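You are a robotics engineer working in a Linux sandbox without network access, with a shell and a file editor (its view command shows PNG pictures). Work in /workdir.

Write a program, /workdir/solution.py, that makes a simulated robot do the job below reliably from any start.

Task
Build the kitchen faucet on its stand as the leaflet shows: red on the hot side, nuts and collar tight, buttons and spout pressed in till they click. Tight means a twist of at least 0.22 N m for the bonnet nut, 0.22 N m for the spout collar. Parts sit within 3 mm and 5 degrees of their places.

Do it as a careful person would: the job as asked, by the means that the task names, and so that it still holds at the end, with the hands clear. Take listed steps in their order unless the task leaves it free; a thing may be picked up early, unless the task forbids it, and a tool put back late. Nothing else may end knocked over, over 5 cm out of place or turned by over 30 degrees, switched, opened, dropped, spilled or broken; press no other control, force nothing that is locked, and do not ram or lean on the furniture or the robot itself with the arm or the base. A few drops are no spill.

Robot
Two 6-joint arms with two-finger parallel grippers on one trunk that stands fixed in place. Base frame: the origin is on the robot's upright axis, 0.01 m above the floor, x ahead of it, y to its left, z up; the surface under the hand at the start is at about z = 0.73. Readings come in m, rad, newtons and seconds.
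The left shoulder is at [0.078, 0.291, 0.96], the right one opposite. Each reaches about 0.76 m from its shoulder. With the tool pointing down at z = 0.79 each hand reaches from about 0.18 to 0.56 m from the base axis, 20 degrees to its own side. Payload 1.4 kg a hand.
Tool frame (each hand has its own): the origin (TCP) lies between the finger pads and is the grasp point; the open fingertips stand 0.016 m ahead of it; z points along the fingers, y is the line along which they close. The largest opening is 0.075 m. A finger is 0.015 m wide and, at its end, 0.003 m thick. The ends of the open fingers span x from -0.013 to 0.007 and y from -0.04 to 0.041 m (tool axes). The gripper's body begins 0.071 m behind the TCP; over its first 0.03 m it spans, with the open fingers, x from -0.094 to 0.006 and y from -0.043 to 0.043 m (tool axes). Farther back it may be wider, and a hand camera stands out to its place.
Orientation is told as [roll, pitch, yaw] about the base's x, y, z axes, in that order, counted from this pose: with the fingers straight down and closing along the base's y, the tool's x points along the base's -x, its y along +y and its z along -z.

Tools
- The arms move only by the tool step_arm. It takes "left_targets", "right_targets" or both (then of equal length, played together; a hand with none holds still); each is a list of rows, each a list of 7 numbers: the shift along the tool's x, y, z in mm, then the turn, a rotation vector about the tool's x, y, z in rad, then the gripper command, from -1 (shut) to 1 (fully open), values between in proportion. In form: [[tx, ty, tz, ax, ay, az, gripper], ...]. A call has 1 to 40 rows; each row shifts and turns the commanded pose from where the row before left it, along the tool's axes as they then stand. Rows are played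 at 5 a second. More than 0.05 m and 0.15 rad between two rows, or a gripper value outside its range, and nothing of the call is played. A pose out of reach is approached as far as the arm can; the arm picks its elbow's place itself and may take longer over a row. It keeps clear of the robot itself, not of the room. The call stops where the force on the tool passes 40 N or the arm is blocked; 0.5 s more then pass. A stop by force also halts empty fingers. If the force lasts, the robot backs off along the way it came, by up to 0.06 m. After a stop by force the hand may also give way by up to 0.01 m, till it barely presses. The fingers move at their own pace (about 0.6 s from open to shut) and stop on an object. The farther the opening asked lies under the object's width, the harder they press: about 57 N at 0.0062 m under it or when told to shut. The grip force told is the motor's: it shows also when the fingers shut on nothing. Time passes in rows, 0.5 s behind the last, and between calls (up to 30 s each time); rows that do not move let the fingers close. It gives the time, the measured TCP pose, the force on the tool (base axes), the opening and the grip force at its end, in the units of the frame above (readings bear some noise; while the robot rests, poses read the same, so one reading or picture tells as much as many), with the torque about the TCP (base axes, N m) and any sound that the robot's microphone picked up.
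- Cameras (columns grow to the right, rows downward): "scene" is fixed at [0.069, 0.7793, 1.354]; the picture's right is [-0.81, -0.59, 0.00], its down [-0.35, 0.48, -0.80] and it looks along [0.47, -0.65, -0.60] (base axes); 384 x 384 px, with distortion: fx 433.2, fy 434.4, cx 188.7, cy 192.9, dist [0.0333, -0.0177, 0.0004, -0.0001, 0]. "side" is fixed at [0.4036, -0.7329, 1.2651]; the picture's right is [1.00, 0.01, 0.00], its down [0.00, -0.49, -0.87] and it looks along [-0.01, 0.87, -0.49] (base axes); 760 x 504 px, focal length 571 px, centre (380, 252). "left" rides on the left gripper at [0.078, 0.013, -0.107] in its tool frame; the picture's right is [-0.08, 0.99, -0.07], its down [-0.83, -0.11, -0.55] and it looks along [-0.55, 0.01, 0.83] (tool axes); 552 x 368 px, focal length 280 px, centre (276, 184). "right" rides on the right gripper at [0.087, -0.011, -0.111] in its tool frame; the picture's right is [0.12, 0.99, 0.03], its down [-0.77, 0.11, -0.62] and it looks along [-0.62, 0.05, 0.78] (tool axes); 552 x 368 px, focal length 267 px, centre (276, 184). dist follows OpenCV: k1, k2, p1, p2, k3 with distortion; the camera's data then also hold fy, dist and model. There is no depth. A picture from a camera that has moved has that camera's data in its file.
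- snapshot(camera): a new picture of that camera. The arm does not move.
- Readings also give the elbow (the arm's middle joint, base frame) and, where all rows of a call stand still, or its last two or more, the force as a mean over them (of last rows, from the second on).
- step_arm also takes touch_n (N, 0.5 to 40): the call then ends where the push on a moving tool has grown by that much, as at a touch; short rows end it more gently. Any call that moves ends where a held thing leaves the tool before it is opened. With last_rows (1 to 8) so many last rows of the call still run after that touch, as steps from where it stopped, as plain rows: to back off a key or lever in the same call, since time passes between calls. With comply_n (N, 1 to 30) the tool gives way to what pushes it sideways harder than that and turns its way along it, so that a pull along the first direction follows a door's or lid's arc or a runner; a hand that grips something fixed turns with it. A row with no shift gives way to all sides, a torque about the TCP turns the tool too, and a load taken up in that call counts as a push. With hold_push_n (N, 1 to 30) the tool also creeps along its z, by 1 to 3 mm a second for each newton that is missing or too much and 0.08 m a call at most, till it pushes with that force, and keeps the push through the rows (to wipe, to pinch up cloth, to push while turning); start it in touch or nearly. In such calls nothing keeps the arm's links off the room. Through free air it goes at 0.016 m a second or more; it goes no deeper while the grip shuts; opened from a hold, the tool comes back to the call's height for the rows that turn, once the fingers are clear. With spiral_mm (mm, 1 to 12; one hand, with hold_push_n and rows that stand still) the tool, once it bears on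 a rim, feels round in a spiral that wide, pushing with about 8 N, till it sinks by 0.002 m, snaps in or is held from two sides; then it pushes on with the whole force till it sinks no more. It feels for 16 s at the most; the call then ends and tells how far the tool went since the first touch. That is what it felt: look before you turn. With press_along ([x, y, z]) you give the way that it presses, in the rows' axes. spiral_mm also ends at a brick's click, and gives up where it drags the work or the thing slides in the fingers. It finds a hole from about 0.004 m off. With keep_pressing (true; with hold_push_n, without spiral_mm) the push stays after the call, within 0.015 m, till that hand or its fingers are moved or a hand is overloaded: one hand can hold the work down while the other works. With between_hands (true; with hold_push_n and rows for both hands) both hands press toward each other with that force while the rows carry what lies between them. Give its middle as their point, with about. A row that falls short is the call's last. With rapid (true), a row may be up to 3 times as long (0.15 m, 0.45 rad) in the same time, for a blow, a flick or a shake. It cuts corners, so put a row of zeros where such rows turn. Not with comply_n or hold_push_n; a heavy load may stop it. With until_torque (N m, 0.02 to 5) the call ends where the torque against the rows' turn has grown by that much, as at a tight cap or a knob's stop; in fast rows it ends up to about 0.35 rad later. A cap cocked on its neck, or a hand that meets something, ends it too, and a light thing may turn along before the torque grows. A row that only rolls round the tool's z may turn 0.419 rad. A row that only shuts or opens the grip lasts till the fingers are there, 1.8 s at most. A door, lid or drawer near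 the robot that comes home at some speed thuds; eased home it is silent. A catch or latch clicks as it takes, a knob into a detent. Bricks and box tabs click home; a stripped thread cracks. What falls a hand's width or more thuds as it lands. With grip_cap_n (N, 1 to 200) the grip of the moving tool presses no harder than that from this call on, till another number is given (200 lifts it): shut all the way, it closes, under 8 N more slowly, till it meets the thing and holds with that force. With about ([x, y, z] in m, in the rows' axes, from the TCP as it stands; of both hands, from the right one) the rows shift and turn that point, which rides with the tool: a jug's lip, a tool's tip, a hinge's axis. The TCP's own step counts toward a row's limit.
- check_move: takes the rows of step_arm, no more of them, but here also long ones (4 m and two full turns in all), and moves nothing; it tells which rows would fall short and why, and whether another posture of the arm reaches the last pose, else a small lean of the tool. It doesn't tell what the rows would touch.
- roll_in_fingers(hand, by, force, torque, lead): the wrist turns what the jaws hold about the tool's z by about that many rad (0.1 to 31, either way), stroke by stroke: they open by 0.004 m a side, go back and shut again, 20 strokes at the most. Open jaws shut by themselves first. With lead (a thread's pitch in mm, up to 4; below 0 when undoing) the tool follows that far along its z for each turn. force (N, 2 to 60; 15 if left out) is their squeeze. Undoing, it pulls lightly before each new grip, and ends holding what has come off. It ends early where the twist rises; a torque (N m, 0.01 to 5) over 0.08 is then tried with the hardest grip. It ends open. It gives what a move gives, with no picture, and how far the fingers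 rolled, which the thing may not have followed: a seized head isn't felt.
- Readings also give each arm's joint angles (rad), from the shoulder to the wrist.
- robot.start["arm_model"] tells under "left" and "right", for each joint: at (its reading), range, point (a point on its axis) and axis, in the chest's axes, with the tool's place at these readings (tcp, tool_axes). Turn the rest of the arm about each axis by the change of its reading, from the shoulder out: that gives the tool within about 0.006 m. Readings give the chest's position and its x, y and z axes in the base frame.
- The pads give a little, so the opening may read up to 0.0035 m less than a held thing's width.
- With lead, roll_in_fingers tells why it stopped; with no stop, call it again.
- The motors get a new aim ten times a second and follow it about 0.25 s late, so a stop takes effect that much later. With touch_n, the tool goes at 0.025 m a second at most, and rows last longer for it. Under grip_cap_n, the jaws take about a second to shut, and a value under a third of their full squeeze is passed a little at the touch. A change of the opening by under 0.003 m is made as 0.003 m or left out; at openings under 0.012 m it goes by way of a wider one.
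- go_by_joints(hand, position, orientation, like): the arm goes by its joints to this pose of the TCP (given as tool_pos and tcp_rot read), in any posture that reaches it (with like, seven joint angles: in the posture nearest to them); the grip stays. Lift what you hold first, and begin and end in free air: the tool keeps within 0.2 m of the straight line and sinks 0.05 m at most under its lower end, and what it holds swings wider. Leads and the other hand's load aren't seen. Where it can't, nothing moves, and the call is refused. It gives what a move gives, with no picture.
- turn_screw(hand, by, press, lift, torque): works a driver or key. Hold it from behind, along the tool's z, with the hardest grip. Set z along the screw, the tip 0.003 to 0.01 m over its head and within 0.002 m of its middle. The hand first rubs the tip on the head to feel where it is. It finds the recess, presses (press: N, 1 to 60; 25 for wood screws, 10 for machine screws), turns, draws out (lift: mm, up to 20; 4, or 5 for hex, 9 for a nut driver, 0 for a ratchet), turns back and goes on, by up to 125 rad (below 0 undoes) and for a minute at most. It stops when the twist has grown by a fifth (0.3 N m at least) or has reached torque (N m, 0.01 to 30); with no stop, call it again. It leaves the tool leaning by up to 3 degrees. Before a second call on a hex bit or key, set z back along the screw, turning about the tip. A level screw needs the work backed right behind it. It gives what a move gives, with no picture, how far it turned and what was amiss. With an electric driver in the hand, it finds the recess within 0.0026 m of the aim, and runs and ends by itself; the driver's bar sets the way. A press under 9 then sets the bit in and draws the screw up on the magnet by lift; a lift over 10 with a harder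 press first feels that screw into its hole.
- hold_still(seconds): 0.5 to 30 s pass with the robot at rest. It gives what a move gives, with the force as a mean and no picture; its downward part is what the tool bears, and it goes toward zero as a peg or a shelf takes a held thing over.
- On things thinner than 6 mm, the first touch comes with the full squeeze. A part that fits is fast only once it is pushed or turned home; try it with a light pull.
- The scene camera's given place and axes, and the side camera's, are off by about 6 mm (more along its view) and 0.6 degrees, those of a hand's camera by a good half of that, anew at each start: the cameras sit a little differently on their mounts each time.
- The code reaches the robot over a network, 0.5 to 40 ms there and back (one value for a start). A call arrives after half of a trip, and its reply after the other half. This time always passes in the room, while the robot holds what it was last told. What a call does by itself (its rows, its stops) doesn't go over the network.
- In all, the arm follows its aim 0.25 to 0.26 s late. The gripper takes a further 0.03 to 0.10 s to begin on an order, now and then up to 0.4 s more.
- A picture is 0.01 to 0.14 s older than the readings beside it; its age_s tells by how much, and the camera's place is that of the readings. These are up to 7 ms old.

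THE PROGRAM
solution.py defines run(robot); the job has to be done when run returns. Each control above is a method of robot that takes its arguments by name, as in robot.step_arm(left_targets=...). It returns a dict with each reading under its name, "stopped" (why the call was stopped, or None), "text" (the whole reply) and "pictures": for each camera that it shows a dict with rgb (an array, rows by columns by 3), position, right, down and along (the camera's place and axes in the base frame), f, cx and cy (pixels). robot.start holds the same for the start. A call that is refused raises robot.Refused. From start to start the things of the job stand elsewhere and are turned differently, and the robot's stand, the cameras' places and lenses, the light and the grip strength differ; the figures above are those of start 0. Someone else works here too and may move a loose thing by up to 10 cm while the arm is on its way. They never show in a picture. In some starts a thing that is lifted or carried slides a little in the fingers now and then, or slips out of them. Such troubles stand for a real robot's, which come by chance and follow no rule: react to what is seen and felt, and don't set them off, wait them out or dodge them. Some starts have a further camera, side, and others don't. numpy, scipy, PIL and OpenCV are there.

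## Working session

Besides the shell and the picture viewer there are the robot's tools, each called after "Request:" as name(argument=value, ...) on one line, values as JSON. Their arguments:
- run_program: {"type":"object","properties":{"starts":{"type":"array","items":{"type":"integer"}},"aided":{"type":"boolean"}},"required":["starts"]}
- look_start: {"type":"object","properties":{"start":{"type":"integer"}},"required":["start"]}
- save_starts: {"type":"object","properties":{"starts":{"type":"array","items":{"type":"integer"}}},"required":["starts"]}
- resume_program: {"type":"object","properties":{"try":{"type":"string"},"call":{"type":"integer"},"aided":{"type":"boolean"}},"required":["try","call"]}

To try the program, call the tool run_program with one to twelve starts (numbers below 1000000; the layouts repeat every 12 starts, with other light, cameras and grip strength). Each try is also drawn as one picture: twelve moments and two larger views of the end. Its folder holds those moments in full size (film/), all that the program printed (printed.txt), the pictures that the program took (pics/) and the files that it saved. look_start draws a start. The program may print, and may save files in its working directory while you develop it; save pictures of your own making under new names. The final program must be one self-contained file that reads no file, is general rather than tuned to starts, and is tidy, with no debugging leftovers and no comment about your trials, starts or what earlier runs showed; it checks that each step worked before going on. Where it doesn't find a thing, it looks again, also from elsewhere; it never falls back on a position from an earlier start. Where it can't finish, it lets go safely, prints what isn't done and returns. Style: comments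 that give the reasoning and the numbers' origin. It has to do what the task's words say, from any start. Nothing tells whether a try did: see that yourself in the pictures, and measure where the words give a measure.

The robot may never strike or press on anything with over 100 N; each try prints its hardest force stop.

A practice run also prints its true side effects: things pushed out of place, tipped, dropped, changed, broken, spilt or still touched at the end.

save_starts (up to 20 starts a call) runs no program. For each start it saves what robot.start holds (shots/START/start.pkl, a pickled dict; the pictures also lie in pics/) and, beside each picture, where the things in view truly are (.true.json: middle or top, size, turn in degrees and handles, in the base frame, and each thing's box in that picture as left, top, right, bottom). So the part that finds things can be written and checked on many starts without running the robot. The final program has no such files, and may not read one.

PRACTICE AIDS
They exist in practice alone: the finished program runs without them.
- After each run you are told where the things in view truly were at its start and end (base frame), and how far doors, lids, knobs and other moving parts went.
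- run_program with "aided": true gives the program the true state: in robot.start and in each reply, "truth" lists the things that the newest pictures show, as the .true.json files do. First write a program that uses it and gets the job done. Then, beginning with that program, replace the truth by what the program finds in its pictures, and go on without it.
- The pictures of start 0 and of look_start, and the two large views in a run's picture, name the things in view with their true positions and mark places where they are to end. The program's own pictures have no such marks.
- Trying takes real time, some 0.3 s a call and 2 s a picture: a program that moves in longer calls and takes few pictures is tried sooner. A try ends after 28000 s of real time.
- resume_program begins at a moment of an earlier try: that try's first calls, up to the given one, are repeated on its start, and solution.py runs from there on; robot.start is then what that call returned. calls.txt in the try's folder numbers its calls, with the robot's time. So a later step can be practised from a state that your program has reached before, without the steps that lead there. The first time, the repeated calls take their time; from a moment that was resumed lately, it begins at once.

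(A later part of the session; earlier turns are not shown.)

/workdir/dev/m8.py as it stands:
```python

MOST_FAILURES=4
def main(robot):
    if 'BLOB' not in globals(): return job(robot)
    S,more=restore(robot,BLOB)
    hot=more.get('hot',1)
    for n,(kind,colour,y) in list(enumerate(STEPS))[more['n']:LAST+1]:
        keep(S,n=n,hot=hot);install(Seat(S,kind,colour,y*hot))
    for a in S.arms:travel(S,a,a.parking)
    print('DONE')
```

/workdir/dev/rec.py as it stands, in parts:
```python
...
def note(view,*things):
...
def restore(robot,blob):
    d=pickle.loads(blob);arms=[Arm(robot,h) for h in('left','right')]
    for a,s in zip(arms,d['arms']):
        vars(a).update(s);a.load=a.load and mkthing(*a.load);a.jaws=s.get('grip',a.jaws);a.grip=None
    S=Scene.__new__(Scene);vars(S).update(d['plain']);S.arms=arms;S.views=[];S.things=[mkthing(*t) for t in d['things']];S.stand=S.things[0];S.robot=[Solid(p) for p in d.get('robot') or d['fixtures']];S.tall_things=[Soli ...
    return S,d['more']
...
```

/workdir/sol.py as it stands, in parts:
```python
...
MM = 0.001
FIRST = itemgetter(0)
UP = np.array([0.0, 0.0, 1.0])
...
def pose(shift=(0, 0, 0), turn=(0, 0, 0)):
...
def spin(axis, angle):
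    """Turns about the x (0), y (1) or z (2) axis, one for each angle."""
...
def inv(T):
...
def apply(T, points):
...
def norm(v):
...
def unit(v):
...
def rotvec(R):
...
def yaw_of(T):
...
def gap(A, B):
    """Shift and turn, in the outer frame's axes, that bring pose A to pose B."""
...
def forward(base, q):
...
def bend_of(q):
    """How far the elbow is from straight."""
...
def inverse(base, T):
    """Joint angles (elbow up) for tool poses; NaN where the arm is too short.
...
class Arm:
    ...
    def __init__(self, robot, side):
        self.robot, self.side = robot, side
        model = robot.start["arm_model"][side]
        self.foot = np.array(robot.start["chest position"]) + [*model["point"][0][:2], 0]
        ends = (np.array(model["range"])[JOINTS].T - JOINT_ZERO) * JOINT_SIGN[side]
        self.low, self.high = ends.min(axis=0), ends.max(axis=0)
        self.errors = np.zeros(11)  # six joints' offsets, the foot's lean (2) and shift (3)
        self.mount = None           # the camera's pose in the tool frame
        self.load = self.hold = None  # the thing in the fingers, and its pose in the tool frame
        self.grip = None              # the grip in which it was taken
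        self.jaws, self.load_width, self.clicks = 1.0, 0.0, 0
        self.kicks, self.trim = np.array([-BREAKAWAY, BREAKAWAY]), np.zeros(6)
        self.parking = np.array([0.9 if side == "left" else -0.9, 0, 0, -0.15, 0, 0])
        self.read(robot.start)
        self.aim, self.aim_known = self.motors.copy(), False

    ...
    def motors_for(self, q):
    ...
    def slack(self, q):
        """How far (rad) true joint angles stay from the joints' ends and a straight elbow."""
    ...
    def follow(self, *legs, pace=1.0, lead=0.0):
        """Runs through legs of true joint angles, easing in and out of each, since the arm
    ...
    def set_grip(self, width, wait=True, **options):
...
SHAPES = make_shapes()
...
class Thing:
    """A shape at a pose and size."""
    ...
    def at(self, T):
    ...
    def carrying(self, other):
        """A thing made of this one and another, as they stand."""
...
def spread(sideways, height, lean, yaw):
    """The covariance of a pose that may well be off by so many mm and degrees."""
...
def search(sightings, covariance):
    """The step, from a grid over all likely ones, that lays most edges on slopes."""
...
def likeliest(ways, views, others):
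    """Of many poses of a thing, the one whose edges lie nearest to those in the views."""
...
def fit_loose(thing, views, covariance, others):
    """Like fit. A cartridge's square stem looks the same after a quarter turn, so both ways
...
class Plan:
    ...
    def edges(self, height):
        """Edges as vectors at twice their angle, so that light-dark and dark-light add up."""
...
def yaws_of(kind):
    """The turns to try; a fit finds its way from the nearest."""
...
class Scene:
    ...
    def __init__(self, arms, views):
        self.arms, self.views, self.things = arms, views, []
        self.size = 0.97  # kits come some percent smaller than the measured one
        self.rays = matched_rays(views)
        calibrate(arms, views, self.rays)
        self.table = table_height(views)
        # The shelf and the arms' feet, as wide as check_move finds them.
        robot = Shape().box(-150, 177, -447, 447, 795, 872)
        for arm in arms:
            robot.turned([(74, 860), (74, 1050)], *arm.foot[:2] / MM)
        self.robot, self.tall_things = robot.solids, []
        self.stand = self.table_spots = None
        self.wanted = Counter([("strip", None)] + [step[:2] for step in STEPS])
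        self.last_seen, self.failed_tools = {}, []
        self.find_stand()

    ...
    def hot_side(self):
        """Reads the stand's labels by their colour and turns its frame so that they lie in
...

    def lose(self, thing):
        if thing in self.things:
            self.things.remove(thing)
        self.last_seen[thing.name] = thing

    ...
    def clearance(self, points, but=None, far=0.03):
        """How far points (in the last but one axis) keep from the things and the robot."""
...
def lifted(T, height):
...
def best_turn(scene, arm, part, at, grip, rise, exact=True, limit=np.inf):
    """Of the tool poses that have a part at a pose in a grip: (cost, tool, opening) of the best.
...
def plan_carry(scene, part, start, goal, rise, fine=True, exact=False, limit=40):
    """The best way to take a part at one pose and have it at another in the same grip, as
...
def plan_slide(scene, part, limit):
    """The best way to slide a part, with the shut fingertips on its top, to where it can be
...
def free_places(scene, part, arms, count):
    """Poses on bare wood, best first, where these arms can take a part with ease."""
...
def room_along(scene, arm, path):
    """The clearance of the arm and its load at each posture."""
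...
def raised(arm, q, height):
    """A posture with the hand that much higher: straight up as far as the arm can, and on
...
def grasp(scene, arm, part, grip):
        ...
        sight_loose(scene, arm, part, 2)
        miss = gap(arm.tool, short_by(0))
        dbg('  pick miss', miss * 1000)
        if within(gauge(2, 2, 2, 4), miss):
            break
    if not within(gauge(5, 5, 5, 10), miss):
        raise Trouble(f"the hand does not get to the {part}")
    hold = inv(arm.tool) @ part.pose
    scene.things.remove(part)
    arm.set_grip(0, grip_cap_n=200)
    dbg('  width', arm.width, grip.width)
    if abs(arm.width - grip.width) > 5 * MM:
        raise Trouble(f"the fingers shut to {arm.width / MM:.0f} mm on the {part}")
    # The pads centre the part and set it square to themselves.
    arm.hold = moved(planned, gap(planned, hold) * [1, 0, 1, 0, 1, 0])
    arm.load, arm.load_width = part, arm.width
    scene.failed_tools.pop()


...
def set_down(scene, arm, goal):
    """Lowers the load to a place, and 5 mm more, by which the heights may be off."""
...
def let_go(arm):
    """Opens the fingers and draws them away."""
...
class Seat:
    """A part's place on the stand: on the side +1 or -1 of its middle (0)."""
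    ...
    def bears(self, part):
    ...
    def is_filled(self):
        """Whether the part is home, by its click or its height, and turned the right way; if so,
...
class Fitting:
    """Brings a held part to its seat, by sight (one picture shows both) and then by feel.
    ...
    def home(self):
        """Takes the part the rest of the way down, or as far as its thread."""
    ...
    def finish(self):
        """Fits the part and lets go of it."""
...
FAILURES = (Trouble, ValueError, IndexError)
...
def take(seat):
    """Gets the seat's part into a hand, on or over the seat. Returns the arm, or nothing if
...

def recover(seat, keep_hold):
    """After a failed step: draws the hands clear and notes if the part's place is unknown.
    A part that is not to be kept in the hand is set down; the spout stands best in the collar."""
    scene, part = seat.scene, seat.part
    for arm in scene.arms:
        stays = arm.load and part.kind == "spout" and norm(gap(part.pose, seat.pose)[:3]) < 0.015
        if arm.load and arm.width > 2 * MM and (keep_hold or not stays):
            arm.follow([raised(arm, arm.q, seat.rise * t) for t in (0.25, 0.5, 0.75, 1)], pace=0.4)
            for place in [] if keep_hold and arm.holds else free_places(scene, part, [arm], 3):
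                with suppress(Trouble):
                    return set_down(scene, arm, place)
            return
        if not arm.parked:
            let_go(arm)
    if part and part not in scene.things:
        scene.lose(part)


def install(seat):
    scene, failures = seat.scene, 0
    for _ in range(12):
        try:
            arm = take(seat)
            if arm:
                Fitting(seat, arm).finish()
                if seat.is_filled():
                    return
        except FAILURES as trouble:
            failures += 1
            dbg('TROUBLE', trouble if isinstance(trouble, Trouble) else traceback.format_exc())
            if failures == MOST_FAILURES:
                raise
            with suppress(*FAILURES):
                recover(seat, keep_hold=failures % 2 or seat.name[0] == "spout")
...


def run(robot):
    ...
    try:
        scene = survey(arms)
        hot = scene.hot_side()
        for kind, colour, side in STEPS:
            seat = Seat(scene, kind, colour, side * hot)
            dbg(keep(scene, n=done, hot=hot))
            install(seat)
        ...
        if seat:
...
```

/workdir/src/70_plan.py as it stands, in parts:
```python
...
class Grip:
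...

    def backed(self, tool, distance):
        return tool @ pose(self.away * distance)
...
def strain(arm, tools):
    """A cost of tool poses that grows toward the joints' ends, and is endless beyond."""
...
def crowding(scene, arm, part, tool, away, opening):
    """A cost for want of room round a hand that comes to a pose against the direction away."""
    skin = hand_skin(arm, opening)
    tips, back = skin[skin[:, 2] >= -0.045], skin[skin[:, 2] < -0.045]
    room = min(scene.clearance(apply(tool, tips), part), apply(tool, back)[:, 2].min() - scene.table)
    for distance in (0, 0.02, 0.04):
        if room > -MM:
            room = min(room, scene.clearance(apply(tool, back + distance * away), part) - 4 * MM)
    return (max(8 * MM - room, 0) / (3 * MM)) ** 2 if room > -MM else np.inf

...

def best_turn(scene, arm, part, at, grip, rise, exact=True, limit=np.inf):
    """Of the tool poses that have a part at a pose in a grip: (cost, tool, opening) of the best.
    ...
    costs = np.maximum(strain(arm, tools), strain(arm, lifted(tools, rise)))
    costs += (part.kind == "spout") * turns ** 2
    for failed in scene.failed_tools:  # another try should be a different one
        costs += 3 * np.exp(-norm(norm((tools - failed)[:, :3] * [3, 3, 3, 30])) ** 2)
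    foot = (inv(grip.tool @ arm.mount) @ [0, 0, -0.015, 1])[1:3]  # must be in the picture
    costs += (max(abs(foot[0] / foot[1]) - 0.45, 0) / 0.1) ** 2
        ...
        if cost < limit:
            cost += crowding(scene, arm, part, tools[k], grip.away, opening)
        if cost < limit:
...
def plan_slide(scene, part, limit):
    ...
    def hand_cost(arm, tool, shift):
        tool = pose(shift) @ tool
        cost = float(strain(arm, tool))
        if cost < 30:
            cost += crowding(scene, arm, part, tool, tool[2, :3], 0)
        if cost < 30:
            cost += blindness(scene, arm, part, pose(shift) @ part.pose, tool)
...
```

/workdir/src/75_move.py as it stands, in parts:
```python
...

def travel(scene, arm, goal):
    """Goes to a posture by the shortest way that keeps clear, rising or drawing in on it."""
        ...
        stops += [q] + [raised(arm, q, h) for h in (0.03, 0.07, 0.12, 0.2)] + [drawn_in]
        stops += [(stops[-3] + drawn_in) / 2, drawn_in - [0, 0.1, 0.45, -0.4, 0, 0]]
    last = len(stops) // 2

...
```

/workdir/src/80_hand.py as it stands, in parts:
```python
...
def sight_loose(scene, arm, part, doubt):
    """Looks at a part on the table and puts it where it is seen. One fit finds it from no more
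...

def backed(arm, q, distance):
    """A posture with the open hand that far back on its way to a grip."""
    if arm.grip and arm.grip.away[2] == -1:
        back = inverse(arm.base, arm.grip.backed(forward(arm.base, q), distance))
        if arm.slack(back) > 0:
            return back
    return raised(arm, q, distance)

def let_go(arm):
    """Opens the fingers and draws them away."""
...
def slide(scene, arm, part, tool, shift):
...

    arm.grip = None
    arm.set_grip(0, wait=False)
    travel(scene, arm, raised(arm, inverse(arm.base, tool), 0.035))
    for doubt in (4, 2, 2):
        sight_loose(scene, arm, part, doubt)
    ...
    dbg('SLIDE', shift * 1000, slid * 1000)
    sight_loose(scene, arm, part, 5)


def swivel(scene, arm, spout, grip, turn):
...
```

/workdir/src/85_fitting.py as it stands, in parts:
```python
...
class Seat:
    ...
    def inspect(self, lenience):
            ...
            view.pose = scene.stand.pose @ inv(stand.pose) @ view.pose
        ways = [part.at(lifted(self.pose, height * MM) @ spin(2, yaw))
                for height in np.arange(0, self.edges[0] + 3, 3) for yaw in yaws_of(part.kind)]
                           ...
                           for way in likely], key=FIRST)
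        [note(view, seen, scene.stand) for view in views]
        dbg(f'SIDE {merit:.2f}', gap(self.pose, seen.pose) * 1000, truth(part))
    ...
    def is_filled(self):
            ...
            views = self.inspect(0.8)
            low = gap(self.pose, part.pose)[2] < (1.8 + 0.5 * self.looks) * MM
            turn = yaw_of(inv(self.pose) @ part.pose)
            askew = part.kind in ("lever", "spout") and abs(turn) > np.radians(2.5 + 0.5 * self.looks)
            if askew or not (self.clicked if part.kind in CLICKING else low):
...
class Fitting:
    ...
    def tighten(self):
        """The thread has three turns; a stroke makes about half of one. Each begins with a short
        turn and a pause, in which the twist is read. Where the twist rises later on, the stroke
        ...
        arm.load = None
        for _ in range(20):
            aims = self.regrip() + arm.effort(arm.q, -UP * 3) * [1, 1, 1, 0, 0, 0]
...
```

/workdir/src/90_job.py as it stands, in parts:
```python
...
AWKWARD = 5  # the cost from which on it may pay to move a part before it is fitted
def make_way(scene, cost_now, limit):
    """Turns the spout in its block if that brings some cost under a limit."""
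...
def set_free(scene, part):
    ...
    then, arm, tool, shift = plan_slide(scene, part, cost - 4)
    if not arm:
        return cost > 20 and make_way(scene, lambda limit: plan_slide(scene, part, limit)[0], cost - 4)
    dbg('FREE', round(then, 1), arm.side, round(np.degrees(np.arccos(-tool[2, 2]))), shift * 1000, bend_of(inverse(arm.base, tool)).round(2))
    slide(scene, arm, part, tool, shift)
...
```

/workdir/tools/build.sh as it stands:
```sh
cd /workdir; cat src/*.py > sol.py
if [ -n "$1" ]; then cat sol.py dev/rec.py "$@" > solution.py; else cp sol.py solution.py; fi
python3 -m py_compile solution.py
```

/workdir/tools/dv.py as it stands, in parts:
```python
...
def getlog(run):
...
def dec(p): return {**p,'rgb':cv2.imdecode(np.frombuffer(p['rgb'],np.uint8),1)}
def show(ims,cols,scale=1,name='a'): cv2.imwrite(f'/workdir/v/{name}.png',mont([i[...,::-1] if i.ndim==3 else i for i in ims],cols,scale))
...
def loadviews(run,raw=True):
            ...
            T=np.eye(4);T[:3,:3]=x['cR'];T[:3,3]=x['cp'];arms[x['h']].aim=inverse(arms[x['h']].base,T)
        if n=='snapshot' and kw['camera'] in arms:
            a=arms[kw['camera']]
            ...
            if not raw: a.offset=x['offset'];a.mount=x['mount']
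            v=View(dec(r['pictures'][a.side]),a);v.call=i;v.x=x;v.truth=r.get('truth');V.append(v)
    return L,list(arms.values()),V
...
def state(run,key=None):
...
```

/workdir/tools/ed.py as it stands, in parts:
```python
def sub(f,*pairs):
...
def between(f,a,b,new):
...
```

View /workdir/runs/040_start80/film.png

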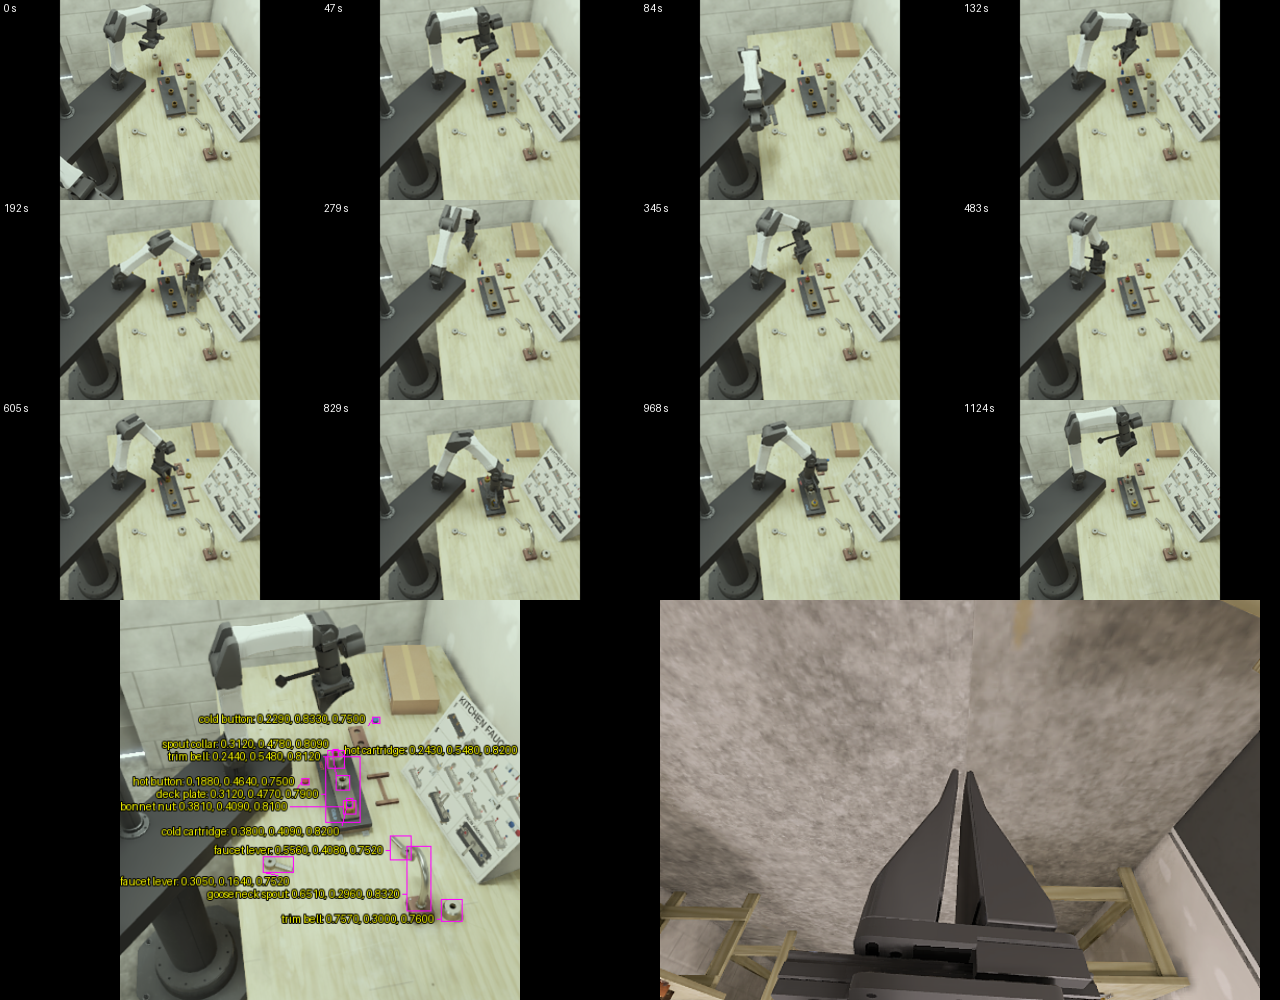

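```bash
cd /workdir && cat > /tmp/a.py <<'E'
from dv import *
import time
S=state('040_start80',575)
p=[t for t in S.things if t.kind=='bell'][0];sp=[t for t in S.things if t.kind=='spout'][0]
st=sp.pose
for turn in (0,45,-70,25,-100):
    sp.pose=st@spin(2,np.radians(turn))
    c2,a,tool,sh=plan_slide(S,p,36);a.jaws=-1;a.width=0
    for T in (tool,pose(sh)@tool):
        q=inverse(a.base,T)
        print(turn,round(float(bend_of(q)),2),'up',room_along(S,a,np.array([raised(a,q,h) for h in np.arange(0,.22,.02)]))*1000,'back',room_along(S,a,np.array([inverse(a.base,lifted(T,.035)@pose(-UP*h)) for h in np.arange(0,.16,.03)]))*1000)
    sp.pose=st
    c,a,g=plan_carry(S,sp,st,st@spin(2,np.radians(turn)),0,False,True,80)
    c1,T,o=best_turn(S,a,sp,st,g,.05)
    print('    turn',round(c,1),g.cost,np.degrees(g.tilt),g.tool[:3,3]*1000,round(c1,1),round(float(bend_of(inverse(a.base,T))),2))
E
./py /tmp/a.py
```

```text
0 0.64 up [11.  17.5 16.2  5.8 -6.1 11.2 21.5 30.  30.  30.  30. ] back [16.2  2.4  7.3 12.6 16.8 19.8]
0 0.68 up [ 6.4  5.7  5.2 -1.5 -0.5 13.5 20.6 30.  30.  30.  30. ] back [ 5.9  4.4 21.7 28.1 30.  30. ]
    turn 12.1 0.5 65.0 [-0.  -4.2 50.5] 5.0 0.82
45 0.66 up [15.3 28.3 19.7 17.3 17.3 16.7 14.6 15.3 27.9 30.  30. ] back [22.8 24.4 30.  30.  30.  30. ]
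45 0.76 up [17.9 30.  30.  30.  30.  30.  30.  30.  30.  30.  30. ] back [30. 30. 30. 30. 30. 30.]
    turn 25.3 14.3 45.0 [-91.2   0.  151.8] 7.0 0.7
-70 0.84 up [ 5.1 10.2  8.3  2.1 -2.1 -2.4 -6.   9.7 30.  30.  30. ] back [ 8.2 26.6 30.  30.  30.  30. ]
-70 1.16 up [21. 30. 30. 30. 30. 30. 30. 30. 30. 30. 30.] back [30. 30. 30. 30. 30. 30.]
    turn 11.8 0.5 65.0 [-0.  -4.2 50.5] 5.0 0.82
25 0.48 up [14.5 23.2 12.3  1.5  2.8 -3.5 -1.   7.1 19.6 30.  30. ] back [12.3 11.6 22.5 30.  30.  30. ]
25 0.81 up [13.4 27.6 30.  28.6 28.6 30.  30.  30.  30.  30.  30. ] back [30. 30. 30. 30. 30. 30.]
    turn 25.3 14.3 45.0 [-91.2   0.  151.8] 7.0 0.7
-100 0.66 up [15.3 16.9 16.9 14.1  4.1 -0.9  0.6 18.4 30.  30.  30. ] back [16.9 30.  30.  30.  30.  30. ]
-100 1.05 up [15.3 26.5 30.  30.  30.  30.  30.  30.  30.  30.  30. ] back [30. 30. 30. 30. 30. 30.]
    turn 14.4 0.5 65.0 [-0.  -4.2 65. ] 5.8 0.82
```

```bash
cd /workdir && PYTHONPATH=tools python3 - <<'E'
from ed import *
sub('src/70_plan.py','''    """A cost for want of room round a hand that comes to a pose against the direction away."""
''','''    """A cost for want of room round a hand that comes to a pose from so far away (tool axes)."""
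''','''    for distance in (0, 0.02, 0.04):
        if room > -MM:
            room = min(room, scene.clearance(apply(tool, back + distance * away), part) - 4 * MM)
''','''    for shift in np.linspace(0, away, round(norm(away) / 0.02) + 1):
        if room > -MM:
            room = min(room, scene.clearance(apply(tool, back + shift), part) - 4 * MM)
''','tools[k], grip.away, opening)','tools[k], 0.04 * grip.away, opening)',
'''    costs += (part.kind == "spout") * turns ** 2
    for failed in scene.failed_tools:  # another try should be a different one
        costs += 3 * np.exp(-norm(norm((tools - failed)[:, :3] * [3, 3, 3, 30])) ** 2)
''','''    costs += (part.kind == "spout") * turns ** 2 + sameness(scene, tools)
''','''def best_turn(''','''def sameness(scene, tools):
    """A cost for being like tool poses that have failed: another try should be a different one."""
    return sum(3 * np.exp(-norm(norm((tools - failed)[..., :3, :] * [3, 3, 3, 30])) ** 2)
               for failed in scene.failed_tools)


def best_turn(''','''        cost = float(strain(arm, tool))
        if cost < 30:
            cost += crowding(scene, arm, part, tool, tool[2, :3], 0)
''','''        cost = float(strain(arm, tool)) + 3 * sameness(scene, tool)
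        for away in (0.04 * tool[2, :3], -0.12 * UP):  # straight up, and back along the fingers
            if cost < 30:
                cost += crowding(scene, arm, part, tool, away, 0)
''')
sub('src/75_move.py','''        stops += [(stops[-3] + drawn_in) / 2, drawn_in - [0, 0.1, 0.45, -0.4, 0, 0]]
''','''        stops += [(stops[-3] + drawn_in) / 2, drawn_in - [0, 0.1, 0.45, -0.4, 0, 0],
                  withdrawn(arm, q, 0.12)]
''','''def travel(''','''def withdrawn(arm, q, distance):
    """A posture with the hand that far back along its fingers, or else that much higher."""
    back = inverse(arm.base, forward(arm.base, q) @ pose(-UP * distance))
    return back if arm.slack(back) > 0 else raised(arm, q, distance)


def travel(''')
between('src/80_hand.py','def backed','def let_go','''def backed(arm, q, distance):
    """A posture with the open hand that far back on its way to a grip."""
    return (withdrawn if arm.grip and arm.grip.away[2] == -1 else raised)(arm, q, distance)


''')
sub('src/80_hand.py','''    arm.grip = None
    arm.set_grip(0, wait=False)
''','''    arm.grip = None
    scene.failed_tools.append(tool)  # until it has worked
    arm.set_grip(0, wait=False)
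''','''    sight_loose(scene, arm, part, 5)
''','''    sight_loose(scene, arm, part, 5)
    scene.failed_tools.pop()
''')
sub('src/90_job.py','''    if not arm:
        return cost > 20 and make_way(scene, lambda limit: plan_slide(scene, part, limit)[0], cost - 4)
''','''    if cost > 20 and then > AWKWARD + 2 and make_way(
            scene, lambda limit: plan_slide(scene, part, limit)[0], min(then - 1, cost - 4)):
        return True
    if not arm:
        return False
''')
sub('src/85_fitting.py','for _ in range(20):','for _ in range(40):','a stroke makes about half of one','a stroke makes up to half of one')
between('src/85_fitting.py','        ways = [part.at(lifted(self.pose, height','        [note(view, seen','''        # A lever's handle is easily mistaken for the plate's edges, so its last turn is favoured.
        turn, fits = yaw_of(inv(self.pose) @ part.pose), []
        heights = np.arange(0, self.edges[0] + 3, 3) * MM
        for options in ([(0, 0)], product(heights, [0]), product(heights, yaws_of(part.kind))):
            way = likeliest([part.at(lifted(self.pose, height) @ spin(2, turn + more))
                             for height, more in options], views, [scene.stand])
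            merit = fit_loose(way, views, spread(0.5, 3.5, 1.5, 4), [scene.stand])
            fits.append((merit - 0.04 * abs(yaw_of(inv(part.pose) @ way.pose)), merit, way))
        merit, seen = max(fits, key=FIRST)[1:]
''')
sub('src/85_fitting.py','''            low = gap(self.pose, part.pose)[2] < (1.8 + 0.5 * self.looks) * MM
''','''            grace = 0.5 * min(self.looks, 3)
            low = gap(self.pose, part.pose)[2] < (1.8 + grace) * MM
''','np.radians(2.5 + 0.5 * self.looks)','np.radians(2.5 + grace)')
E
tools/build.sh dev/m8.py; cat > /tmp/a.py <<'E'
from dv import *
import time
for run,key in(('040_start80',575),('035_start44',560)):
  try:S=state(run,key)
  except Exception as e:print(e);continue
  p=[t for t in S.things if t.kind=='bell'][0];sp=[t for t in S.things if t.kind=='spout'][0]
  st=sp.pose
  for turn in (0,45,-45,70,-70,25):
    sp.pose=st@spin(2,np.radians(turn));t0=time.time()
    c2,a,tool,sh=plan_slide(S,p,36);ok=[]
    if a:
        a.jaws=-1;a.width=0;a.fix_aim=lambda:0;a.follow=lambda*l:ok.append(len(l));sol.dbg=lambda*x:ok.append(x[2:4]);m=a.motors
        for o in S.arms:
            if o is not a:o.motors=o.aim=o.parking
        with suppress(Trouble):travel(S,a,raised(a,inverse(a.base,tool),.035))
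        a.motors=a.aim=a.motors_for(raised(a,inverse(a.base,pose(sh)@tool),.03))
        with suppress(Trouble):travel(S,a,a.parking)
        a.motors=a.aim=m
    print(turn,round(c2,1),a and sh*1000,ok,round(time.time()-t0))
E
./py /tmp/a.py; grep -h SIDE runs/040*/dbg.txt runs/038*/dbg.txt | python3 -c "
import sys,re
for l in sys.stdin:
    m=re.search(r'SIDE (\S+) \[(.*)\] (.*)',l);v=[float(x) for x in m[2].split()]
    if abs(v[2])>1.9 or float(m[1])<.45:print(l.split()[0],m[1],round(v[2],1),m[3])"
```

```text
0 14.0 [-55.6  57.5   0. ] [(((0, 0), (0, 15), (15, 9)), 0.01), 2, (((0, 8), (8, 9), (9, 9)), 0), 2] 4
45 3.6 [-20.2  51.2   0. ] [(((0, 3), (3, 9), (9, 9)), 0), 2, (((0, 8), (8, 9), (9, 9)), 0), 2] 8
-45 inf None [] 3
70 3.6 [-20.2  51.2   0. ] [(((0, 0), (0, 17), (17, 9)), 0), 2, (((0, 8), (8, 9), (9, 9)), 0), 2] 9
-70 5.6 [-55.6  57.5   0. ] [(((0, 5), (5, 17), (17, 9)), 0), 3, (((0, 1), (1, 9), (9, 9)), 0), 2] 8
25 4.9 [-38.2  39.5   0. ] [(((0, 1), (1, 17), (17, 9)), 0), 3, (((0, 8), (8, 9), (9, 9)), 0), 2] 6
560
203 0.56 2.0 ('T', 463, 242, 48, 96.0, 2)
661 0.55 2.3 ('T', 460, 268, 83, 96.0, 4)
860 0.51 -2.9 ('T', 423, 135, 54, -83.0, 0)
468 0.65 2.2 ('T', 404, 294, 54, 175.0, 0)
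865 0.45 2.4 ('T', 359, 328, 51, -126.0, 2)
224 0.53 2.8 ('T', 381, 409, 47, 133.0, 2)
269 0.53 2.1 ('T', 381, 409, 46, 135.0, 2)
755 0.55 -7.6 ('T', 461, -33, 79, -105.0, 4)
797 0.56 -7.4 ('T', 461, -33, 79, -104.0, 4)
835 0.57 -7.9 ('T', 461, -33, 80, -104.0, 3)
886 0.56 -7.2 ('T', 463, -34, 79, -100.0, 4)
1065 0.55 -3.0 ('T', 439, 96, 51, -103.0, 0)
486 0.25 4.6 ('T', 596, 145, 12, -82.0, 0)
716 0.54 2.0 ('T', 436, 308, 78, 94.0, 4)
141 0.56 4.5 ('T', 387, 395, 51, 98.0, 2)
918 0.52 2.5 ('T', 499, 243, 51, -163.0, 2)
950 0.58 -2.7 ('T', 462, 193, 54, -94.0, 0)
184 0.58 2.4 ('T', 462, 361, 46, -86.0, 3)
256 0.64 2.6 ('T', 476, 166, 46, -87.0, 3)
280 0.67 2.0 ('T', 475, 165, 46, -88.0, 0)
986 0.46 -5.2 ('T', 417, 260, 57, -86.0, 0)
```

```bash
cd /workdir && cat > /tmp/a.py <<'E'
from dv import *
import os
ims=[];sift=cv2.SIFT_create();ref=None
runs=[os.path.basename(r) for r in sorted(glob.glob('/workdir/runs/040*')+glob.glob('/workdir/runs/038*')+glob.glob('/workdir/runs/036*'))]
for run in runs:
    L=getlog(run);best=None
    for e in L[1:66]:
        if e[0]!='snapshot':continue
        for t in e[2].get('truth') or []:
            if 'leaflet' in t['name']:
                c,p=list(e[2]['pictures'].items())[0];d=np.array(t['centre'])-p['position'];z=d@p['along']
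                u=d@p['right']/z;v=d@p['down']/z
                n=np.array([np.cos(np.radians(t['yaw']+90)),np.sin(np.radians(t['yaw']+90)),0])
                sc=norm(d)+.4*max(abs(u)-.5,0)+.8*max(abs(v+.15)-.2,0)+.3*(1-abs(unit(d*[1,1,0])@n))
                if z>0 and(best is None or sc<best[0]):best=(sc,p,d)
    if run=='040_start82':print([(t['name'],t['tilt']) for e in L[-30:] for t in e[2].get('truth') or [] if 'lever' in t['name']][-2:])
    if not best or run=='038_start60':continue
    _,p,d=best;p=dec(p);z=unit(d);x=unit(np.cross(z,UP));R=np.array([x,np.cross(z,x),z]);f=norm(d)*1250
    K=np.array([[p['f'],0,p['cx']],[0,p['f'],p['cy']],[0,0,1]]);H=np.array([[f,0,200],[0,f,150],[0,0,1]])@R@np.array([p['right'],p['down'],p['along']]).T@np.linalg.inv(K)
    im=cv2.warpPerspective(p['rgb'],H,(400,300),flags=cv2.INTER_CUBIC);cv2.putText(im,run[9:],(3,15),0,.5,(255,0,0),2);ims.append(im)
show(ims[:12],4)
E
./py /tmp/a.py
```

```text
[('faucet lever', 1), ('faucet lever', 1)]
```

View /workdir/v/a.png

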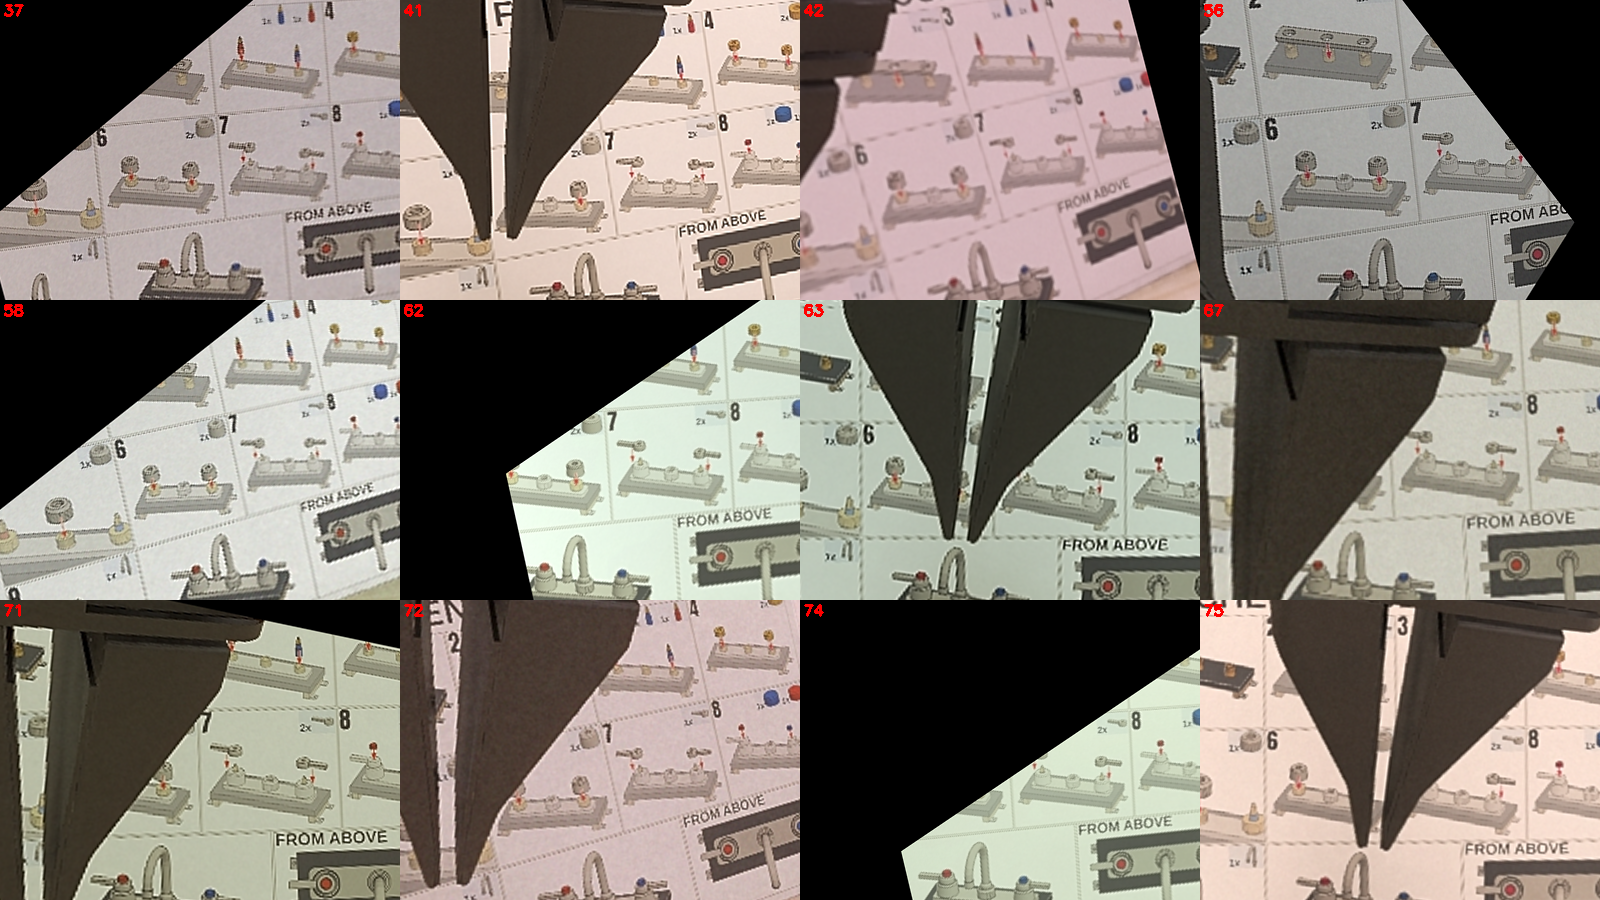

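```bash
cd /workdir && PYTHONPATH=tools python3 - <<'E'
from ed import *
sub('src/85_fitting.py','''        scene.things.remove(part)
        scene.wanted[part.name] -= 1
        scene.stand.shape = scene.stand.carrying(home).shape
        return True
''','''        part.pose = home.pose
        scene.shift(part, fitted=True)
        return True

    def reopen(self):
        """Makes the fitted part a thing of its own again, to be checked but not to be lifted."""
        self.scene.shift(self.part, fitted=False)
        self.rise = 0
''')
sub('src/60_find.py','''    def lose(self, thing):
''','''    def shift(self, part, fitted):
        """Counts a part among the pieces of the stand from now on, or among the loose things."""
        (self.things if fitted else self.fitted).remove(part)
        (self.fitted if fitted else self.things).append(part)
        self.wanted[part.name] += -1 if fitted else 1
        self.stand.shape = SHAPES["stand"]
        for piece in self.fitted:
            self.stand.shape = self.stand.carrying(piece).shape

    def lose(self, thing):
''','self.arms, self.views, self.things = arms, views, []','self.arms, self.views, self.things, self.fitted = arms, views, [], []')
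between('src/90_job.py','def recover','    if part and part not in','''def recover(seat, keep_hold):
    """After a failed step: draws the hands clear and notes if the part's place is unknown.
    A part that is not to be kept in the hand is set down; the spout stands best in the collar."""
    scene, part = seat.scene, seat.part
    stays = not seat.rise or part and part.kind == "spout" and not keep_hold \\
        and norm(gap(part.pose, seat.pose)[:3]) < 0.015
    for arm in scene.arms:
        if arm.load and arm.width > 2 * MM and not stays:
            arm.follow([raised(arm, arm.q, seat.rise * t) for t in (0.25, 0.5, 0.75, 1)], pace=0.4)
            for place in [] if keep_hold and arm.holds else free_places(scene, part, [arm], 3):
                with suppress(Trouble):
                    return set_down(scene, arm, place)
            return
        if not arm.parked:
            let_go(arm)
''')
between('src/90_job.py','def install','        except FAILURES as trouble:\n            failures','''def install(seat):
    """Fits a seat's part until it is seen to be home; one that is there already is checked."""
    failures, placed = 0, bool(seat.part)
    for _ in range(20):
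        try:
            if placed and seat.is_filled():
                return
            placed = arm = take(seat)
            if arm:
                Fitting(seat, arm).finish()
''')
sub('src/90_job.py','''            failures += 1
''','''            failures, placed = failures + 1, False
''','for _ in range(20):','for _ in range(14):','''        hot = scene.hot_side()
''','''        hot, seats = scene.hot_side(), {}
''','''            seat = Seat(scene, kind, colour, side * hot)
''','''            seat = seats[kind, side] = Seat(scene, kind, colour, side * hot)
''','''            install(seat)
            done += 1
''','''            install(seat)
            if kind == "button":  # pressing it can turn its lever, which has some play
                seat = seats["lever", side]
                seat.reopen()
                install(seat)
            done += 1
''')
sub('dev/rec.py',"S.stand=S.things[0];","S.stand=S.things[0];S.fitted=[Thing(k,S.stand.pose@pose(T[:3,3]*S.size,rotvec(T[:3,:3])),S.size) for k,T in d['things'][0][4]];")
sub('dev/m8.py','''install(Seat(S,kind,colour,y*hot))
''','''install(Seat(S,kind,colour,y*hot))
        if kind=='button':
            seat=Seat(S,'lever',None,y*hot);seat.part=[t for t in S.fitted if t.kind=='lever' and seat.bears(t)][0];seat.begun=seat.looks=1;seat.reopen();install(seat)
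''')
E
tools/build.sh dev/m8.py; python3 tools/lint.py sol.py | head -5
```

```text
undefined traceback in install
undefined keep in run
unused {'run'}
unread set()
unset set()
```

Request:
run_program(starts=[92,73,76,77,81], aided=true)

```text
start 92: the program ran to its end; ended at 1761 s after 902 calls; force stops 1, the hardest at 41 N; side effects: none; picture: runs/041_start92/film.png
truly, at the start (base frame, m): deck plate middle [0.418, 0.55, 0.762], turned -60.0 degrees; hot cartridge middle [0.098, 0.682, 0.774], turned -141.0 degrees; trim bell middle [0.497, 0.3, 0.76], turned 97.0 degrees; faucet lever middle [0.556, 0.408, 0.752], turned 160.0 degrees; cold cartridge middle [0.155, 0.626, 0.774], turned -124.0 degrees; trim bell middle [0.757, 0.3, 0.76], turned 14.0 degrees; faucet lever middle [0.305, 0.164, 0.752], turned 13.0 degrees; bonnet nut middle [0.311, 0.699, 0.753], turned -118.0 degrees; hot button middle [0.188, 0.464, 0.75], turned 114.0 degrees; bonnet nut middle [-0.012, 0.5, 0.753], turned -169.0 degrees; cold button middle [0.229, 0.833, 0.75], turned 116.0 degrees; spout collar middle [0.024, 0.731, 0.757], turned -98.0 degrees; gooseneck spout middle [0.651, 0.297, 0.832], turned -136.0 degrees; leaflet middle [0.657, 0.624, 0.885], turned -35.0 degrees
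truly, at the end (base frame, m): deck plate middle [0.312, 0.477, 0.79], turned 134.0 degrees; hot cartridge middle [0.244, 0.548, 0.82], turned 133.0 degrees; trim bell middle [0.243, 0.548, 0.812], turned -165.0 degrees; faucet lever middle [0.397, 0.391, 0.836], turned -46.0 degrees; cold cartridge middle [0.38, 0.409, 0.82], turned 133.0 degrees; trim bell middle [0.381, 0.409, 0.812], turned 58.0 degrees; faucet lever middle [0.227, 0.566, 0.836], turned 133.0 degrees; bonnet nut middle [0.381, 0.409, 0.81], turned -48.0 degrees; hot button middle [0.244, 0.548, 0.85], turned 42.0 degrees; cold button middle [0.38, 0.409, 0.85], turned -20.0 degrees; spout collar middle [0.312, 0.478, 0.809], turned -39.0 degrees; gooseneck spout middle [0.275, 0.443, 0.882], turned -46.0 degrees
The faucet is built.

start 73: the program ran to its end; ended at 341 s after 150 calls; force stops 0; side effects: none; picture: runs/041_start73/film.png
truly, at the start (base frame, m): deck plate middle [0.61, 0.042, 0.752], turned -86.0 degrees; hot cartridge middle [0.429, 0.201, 0.765], turned -2.0 degrees; trim bell middle [0.409, 0.427, 0.751], turned 92.0 degrees; faucet lever middle [0.658, -0.171, 0.742], turned -84.0 degrees; cold cartridge middle [0.384, 0.284, 0.765], turned -174.0 degrees; trim bell middle [0.438, -0.297, 0.751], turned 77.0 degrees; faucet lever middle [0.35, 0.061, 0.742], turned 110.0 degrees; bonnet nut middle [0.697, 0.403, 0.743], turned 101.0 degrees; hot button middle [0.474, 0.266, 0.74], turned 54.0 degrees; bonnet nut middle [0.5, 0.319, 0.743], turned 116.0 degrees; cold button middle [0.447, 0.291, 0.74], turned -150.0 degrees; spout collar middle [0.39, -0.174, 0.747], turned -42.0 degrees; gooseneck spout middle [0.571, -0.304, 0.825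], turned 175.0 degrees
truly, at the end (base frame, m): deck plate middle [0.487, 0.071, 0.782], turned 85.0 degrees; hot cartridge middle [0.429, 0.201, 0.765], turned -2.0 degrees; trim bell middle [0.409, 0.427, 0.751], turned 92.0 degrees; faucet lever middle [0.658, -0.171, 0.742], turned -84.0 degrees; cold cartridge middle [0.384, 0.284, 0.765], turned -174.0 degrees; trim bell middle [0.438, -0.297, 0.751], turned 77.0 degrees; faucet lever middle [0.35, 0.061, 0.742], turned 110.0 degrees; bonnet nut middle [0.697, 0.403, 0.743], turned 101.0 degrees; hot button middle [0.474, 0.266, 0.74], turned 54.0 degrees; bonnet nut middle [0.5, 0.319, 0.743], turned 116.0 degrees; cold button middle [0.447, 0.291, 0.74], turned -150.0 degrees; spout collar middle [0.39, -0.174, 0.747], turned -42.0 degrees; gooseneck spout middle [0.571, -0.304, 0.825], turned 175.0 degrees
Stopped, since the red cartridge is turned another way. Not fitted: red cartridge, blue cartridge, nut, nut, collar, bell, bell, lever, lever, red button, blue button, spout.

start 76: the program ran to its end; ended at 1868 s after 1104 calls; force stops 0; side effects: none; picture: runs/041_start76/film.png
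truly, at the start (base frame, m): deck plate middle [0.623, 0.098, 0.75], turned -107.0 degrees; hot cartridge middle [0.253, 0.221, 0.762], turned 6.0 degrees; trim bell middle [0.364, 0.14, 0.748], turned -31.0 degrees; faucet lever middle [0.294, 0.017, 0.74], turned 177.0 degrees; cold cartridge middle [0.562, 0.261, 0.762], turned 89.0 degrees; trim bell middle [0.444, 0.501, 0.748], turned -165.0 degrees; faucet lever middle [0.498, -0.174, 0.74], turned -60.0 degrees; bonnet nut middle [0.621, 0.46, 0.741], turned -140.0 degrees; hot button middle [0.37, 0.202, 0.738], turned -95.0 degrees; bonnet nut middle [0.447, 0.35, 0.741], turned -83.0 degrees; cold button middle [0.48, 0.312, 0.738], turned -136.0 degrees; spout collar middle [0.431, -0.314, 0.745], turned -71.0 degrees; gooseneck spout middle [0.56, -0.291, 0.822], turned 173.0 degrees
truly, at the end (base frame, m): deck plate middle [0.487, 0.085, 0.779], turned -97.0 degrees; hot cartridge middle [0.5, 0.185, 0.809], turned 82.0 degrees; trim bell middle [0.476, -0.013, 0.801], turned -50.0 degrees; faucet lever middle [0.503, 0.21, 0.826], turned 82.0 degrees; cold cartridge middle [0.477, -0.013, 0.809], turned 84.0 degrees; trim bell middle [0.5, 0.185, 0.801], turned 145.0 degrees; faucet lever middle [0.474, -0.038, 0.826], turned -96.0 degrees; bonnet nut middle [0.5, 0.185, 0.799], turned 85.0 degrees; hot button middle [0.5, 0.185, 0.84], turned -161.0 degrees; bonnet nut middle [0.477, -0.013, 0.799], turned 146.0 degrees; cold button middle [0.477, -0.013, 0.84], turned -173.0 degrees; spout collar middle [0.489, 0.086, 0.798], turned -133.0 degrees; gooseneck spout middle [0.436, 0.092, 0.872], turned -97.0 degrees
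The faucet is built.

start 77: the program ran to its end; ended at 1836 s after 985 calls; force stops 0; side effects: none; picture: runs/041_start77/film.png
truly, at the start (base frame, m): deck plate middle [0.585, 0.202, 0.748], turned -88.0 degrees; hot cartridge middle [0.334, 0.574, 0.76], turned -163.0 degrees; trim bell middle [0.348, 0.175, 0.746], turned 37.0 degrees; faucet lever middle [0.428, -0.22, 0.738], turned -53.0 degrees; cold cartridge middle [0.398, 0.418, 0.76], turned 41.0 degrees; trim bell middle [0.206, 0.402, 0.746], turned 113.0 degrees; faucet lever middle [0.62, 0.006, 0.738], turned -154.0 degrees; bonnet nut middle [0.267, 0.275, 0.739], turned 157.0 degrees; hot button middle [0.301, 0.469, 0.736], turned 69.0 degrees; bonnet nut middle [0.569, 0.621, 0.739], turned -117.0 degrees; cold button middle [0.574, 0.392, 0.736], turned 157.0 degrees; spout collar middle [0.374, -0.045, 0.743], turned 125.0 degrees; gooseneck spout middle [0.614, -0.142, 0.819], turned -172.0 degrees
truly, at the end (base frame, m): deck plate middle [0.448, 0.204, 0.777], turned -82.0 degrees; hot cartridge middle [0.434, 0.303, 0.807], turned 97.0 degrees; trim bell middle [0.461, 0.107, 0.799], turned 20.0 degrees; faucet lever middle [0.465, 0.083, 0.823], turned -83.0 degrees; cold cartridge middle [0.462, 0.107, 0.807], turned -83.0 degrees; trim bell middle [0.433, 0.303, 0.799], turned -155.0 degrees; faucet lever middle [0.431, 0.327, 0.823], turned 97.0 degrees; bonnet nut middle [0.462, 0.107, 0.796], turned -4.0 degrees; hot button middle [0.434, 0.303, 0.837], turned 78.0 degrees; bonnet nut middle [0.434, 0.303, 0.796], turned -12.0 degrees; cold button middle [0.462, 0.107, 0.837], turned 136.0 degrees; spout collar middle [0.448, 0.205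, 0.795], turned -73.0 degrees; gooseneck spout middle [0.396, 0.198, 0.869], turned -82.0 degrees
The faucet is built.

start 81: the program ran to its end; ended at 1878 s after 992 calls; force stops 0; side effects: none; picture: runs/041_start81/film.png
truly, at the start (base frame, m): deck plate middle [0.568, 0.212, 0.755], turned -68.0 degrees; hot cartridge middle [0.351, 0.159, 0.766], turned -27.0 degrees; trim bell middle [0.668, -0.101, 0.753], turned -179.0 degrees; faucet lever middle [0.355, -0.13, 0.745], turned 175.0 degrees; cold cartridge middle [0.512, 0.357, 0.766], turned 135.0 degrees; trim bell middle [0.505, -0.02, 0.753], turned 15.0 degrees; faucet lever middle [0.293, 0.062, 0.745], turned 148.0 degrees; bonnet nut middle [0.657, 0.495, 0.746], turned 137.0 degrees; hot button middle [0.359, 0.283, 0.743], turned -88.0 degrees; bonnet nut middle [0.287, 0.276, 0.746], turned -135.0 degrees; cold button middle [0.439, 0.441, 0.743], turned -74.0 degrees; spout collar middle [0.384, 0.38, 0.75], turned -108.0 degrees; gooseneck spout middle [0.621, -0.147, 0.824], turned -171.0 degrees
truly, at the end (base frame, m): deck plate middle [0.448, 0.2, 0.783], turned -81.0 degrees; hot cartridge middle [0.434, 0.293, 0.811], turned -82.0 degrees; trim bell middle [0.463, 0.105, 0.804], turned -79.0 degrees; faucet lever middle [0.467, 0.081, 0.828], turned -81.0 degrees; cold cartridge middle [0.464, 0.104, 0.811], turned 99.0 degrees; trim bell middle [0.433, 0.293, 0.804], turned 39.0 degrees; faucet lever middle [0.43, 0.317, 0.828], turned 98.0 degrees; bonnet nut middle [0.464, 0.104, 0.801], turned 45.0 degrees; hot button middle [0.434, 0.293, 0.841], turned -49.0 degrees; bonnet nut middle [0.434, 0.293, 0.801], turned 179.0 degrees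; cold button middle [0.464, 0.104, 0.841], turned -154.0 degrees; spout collar middle [0.449, 0.199, 0.801], turned 127.0 degrees; gooseneck spout middle [0.399, 0.191, 0.872], turned -81.0 degrees
The faucet is built.
```

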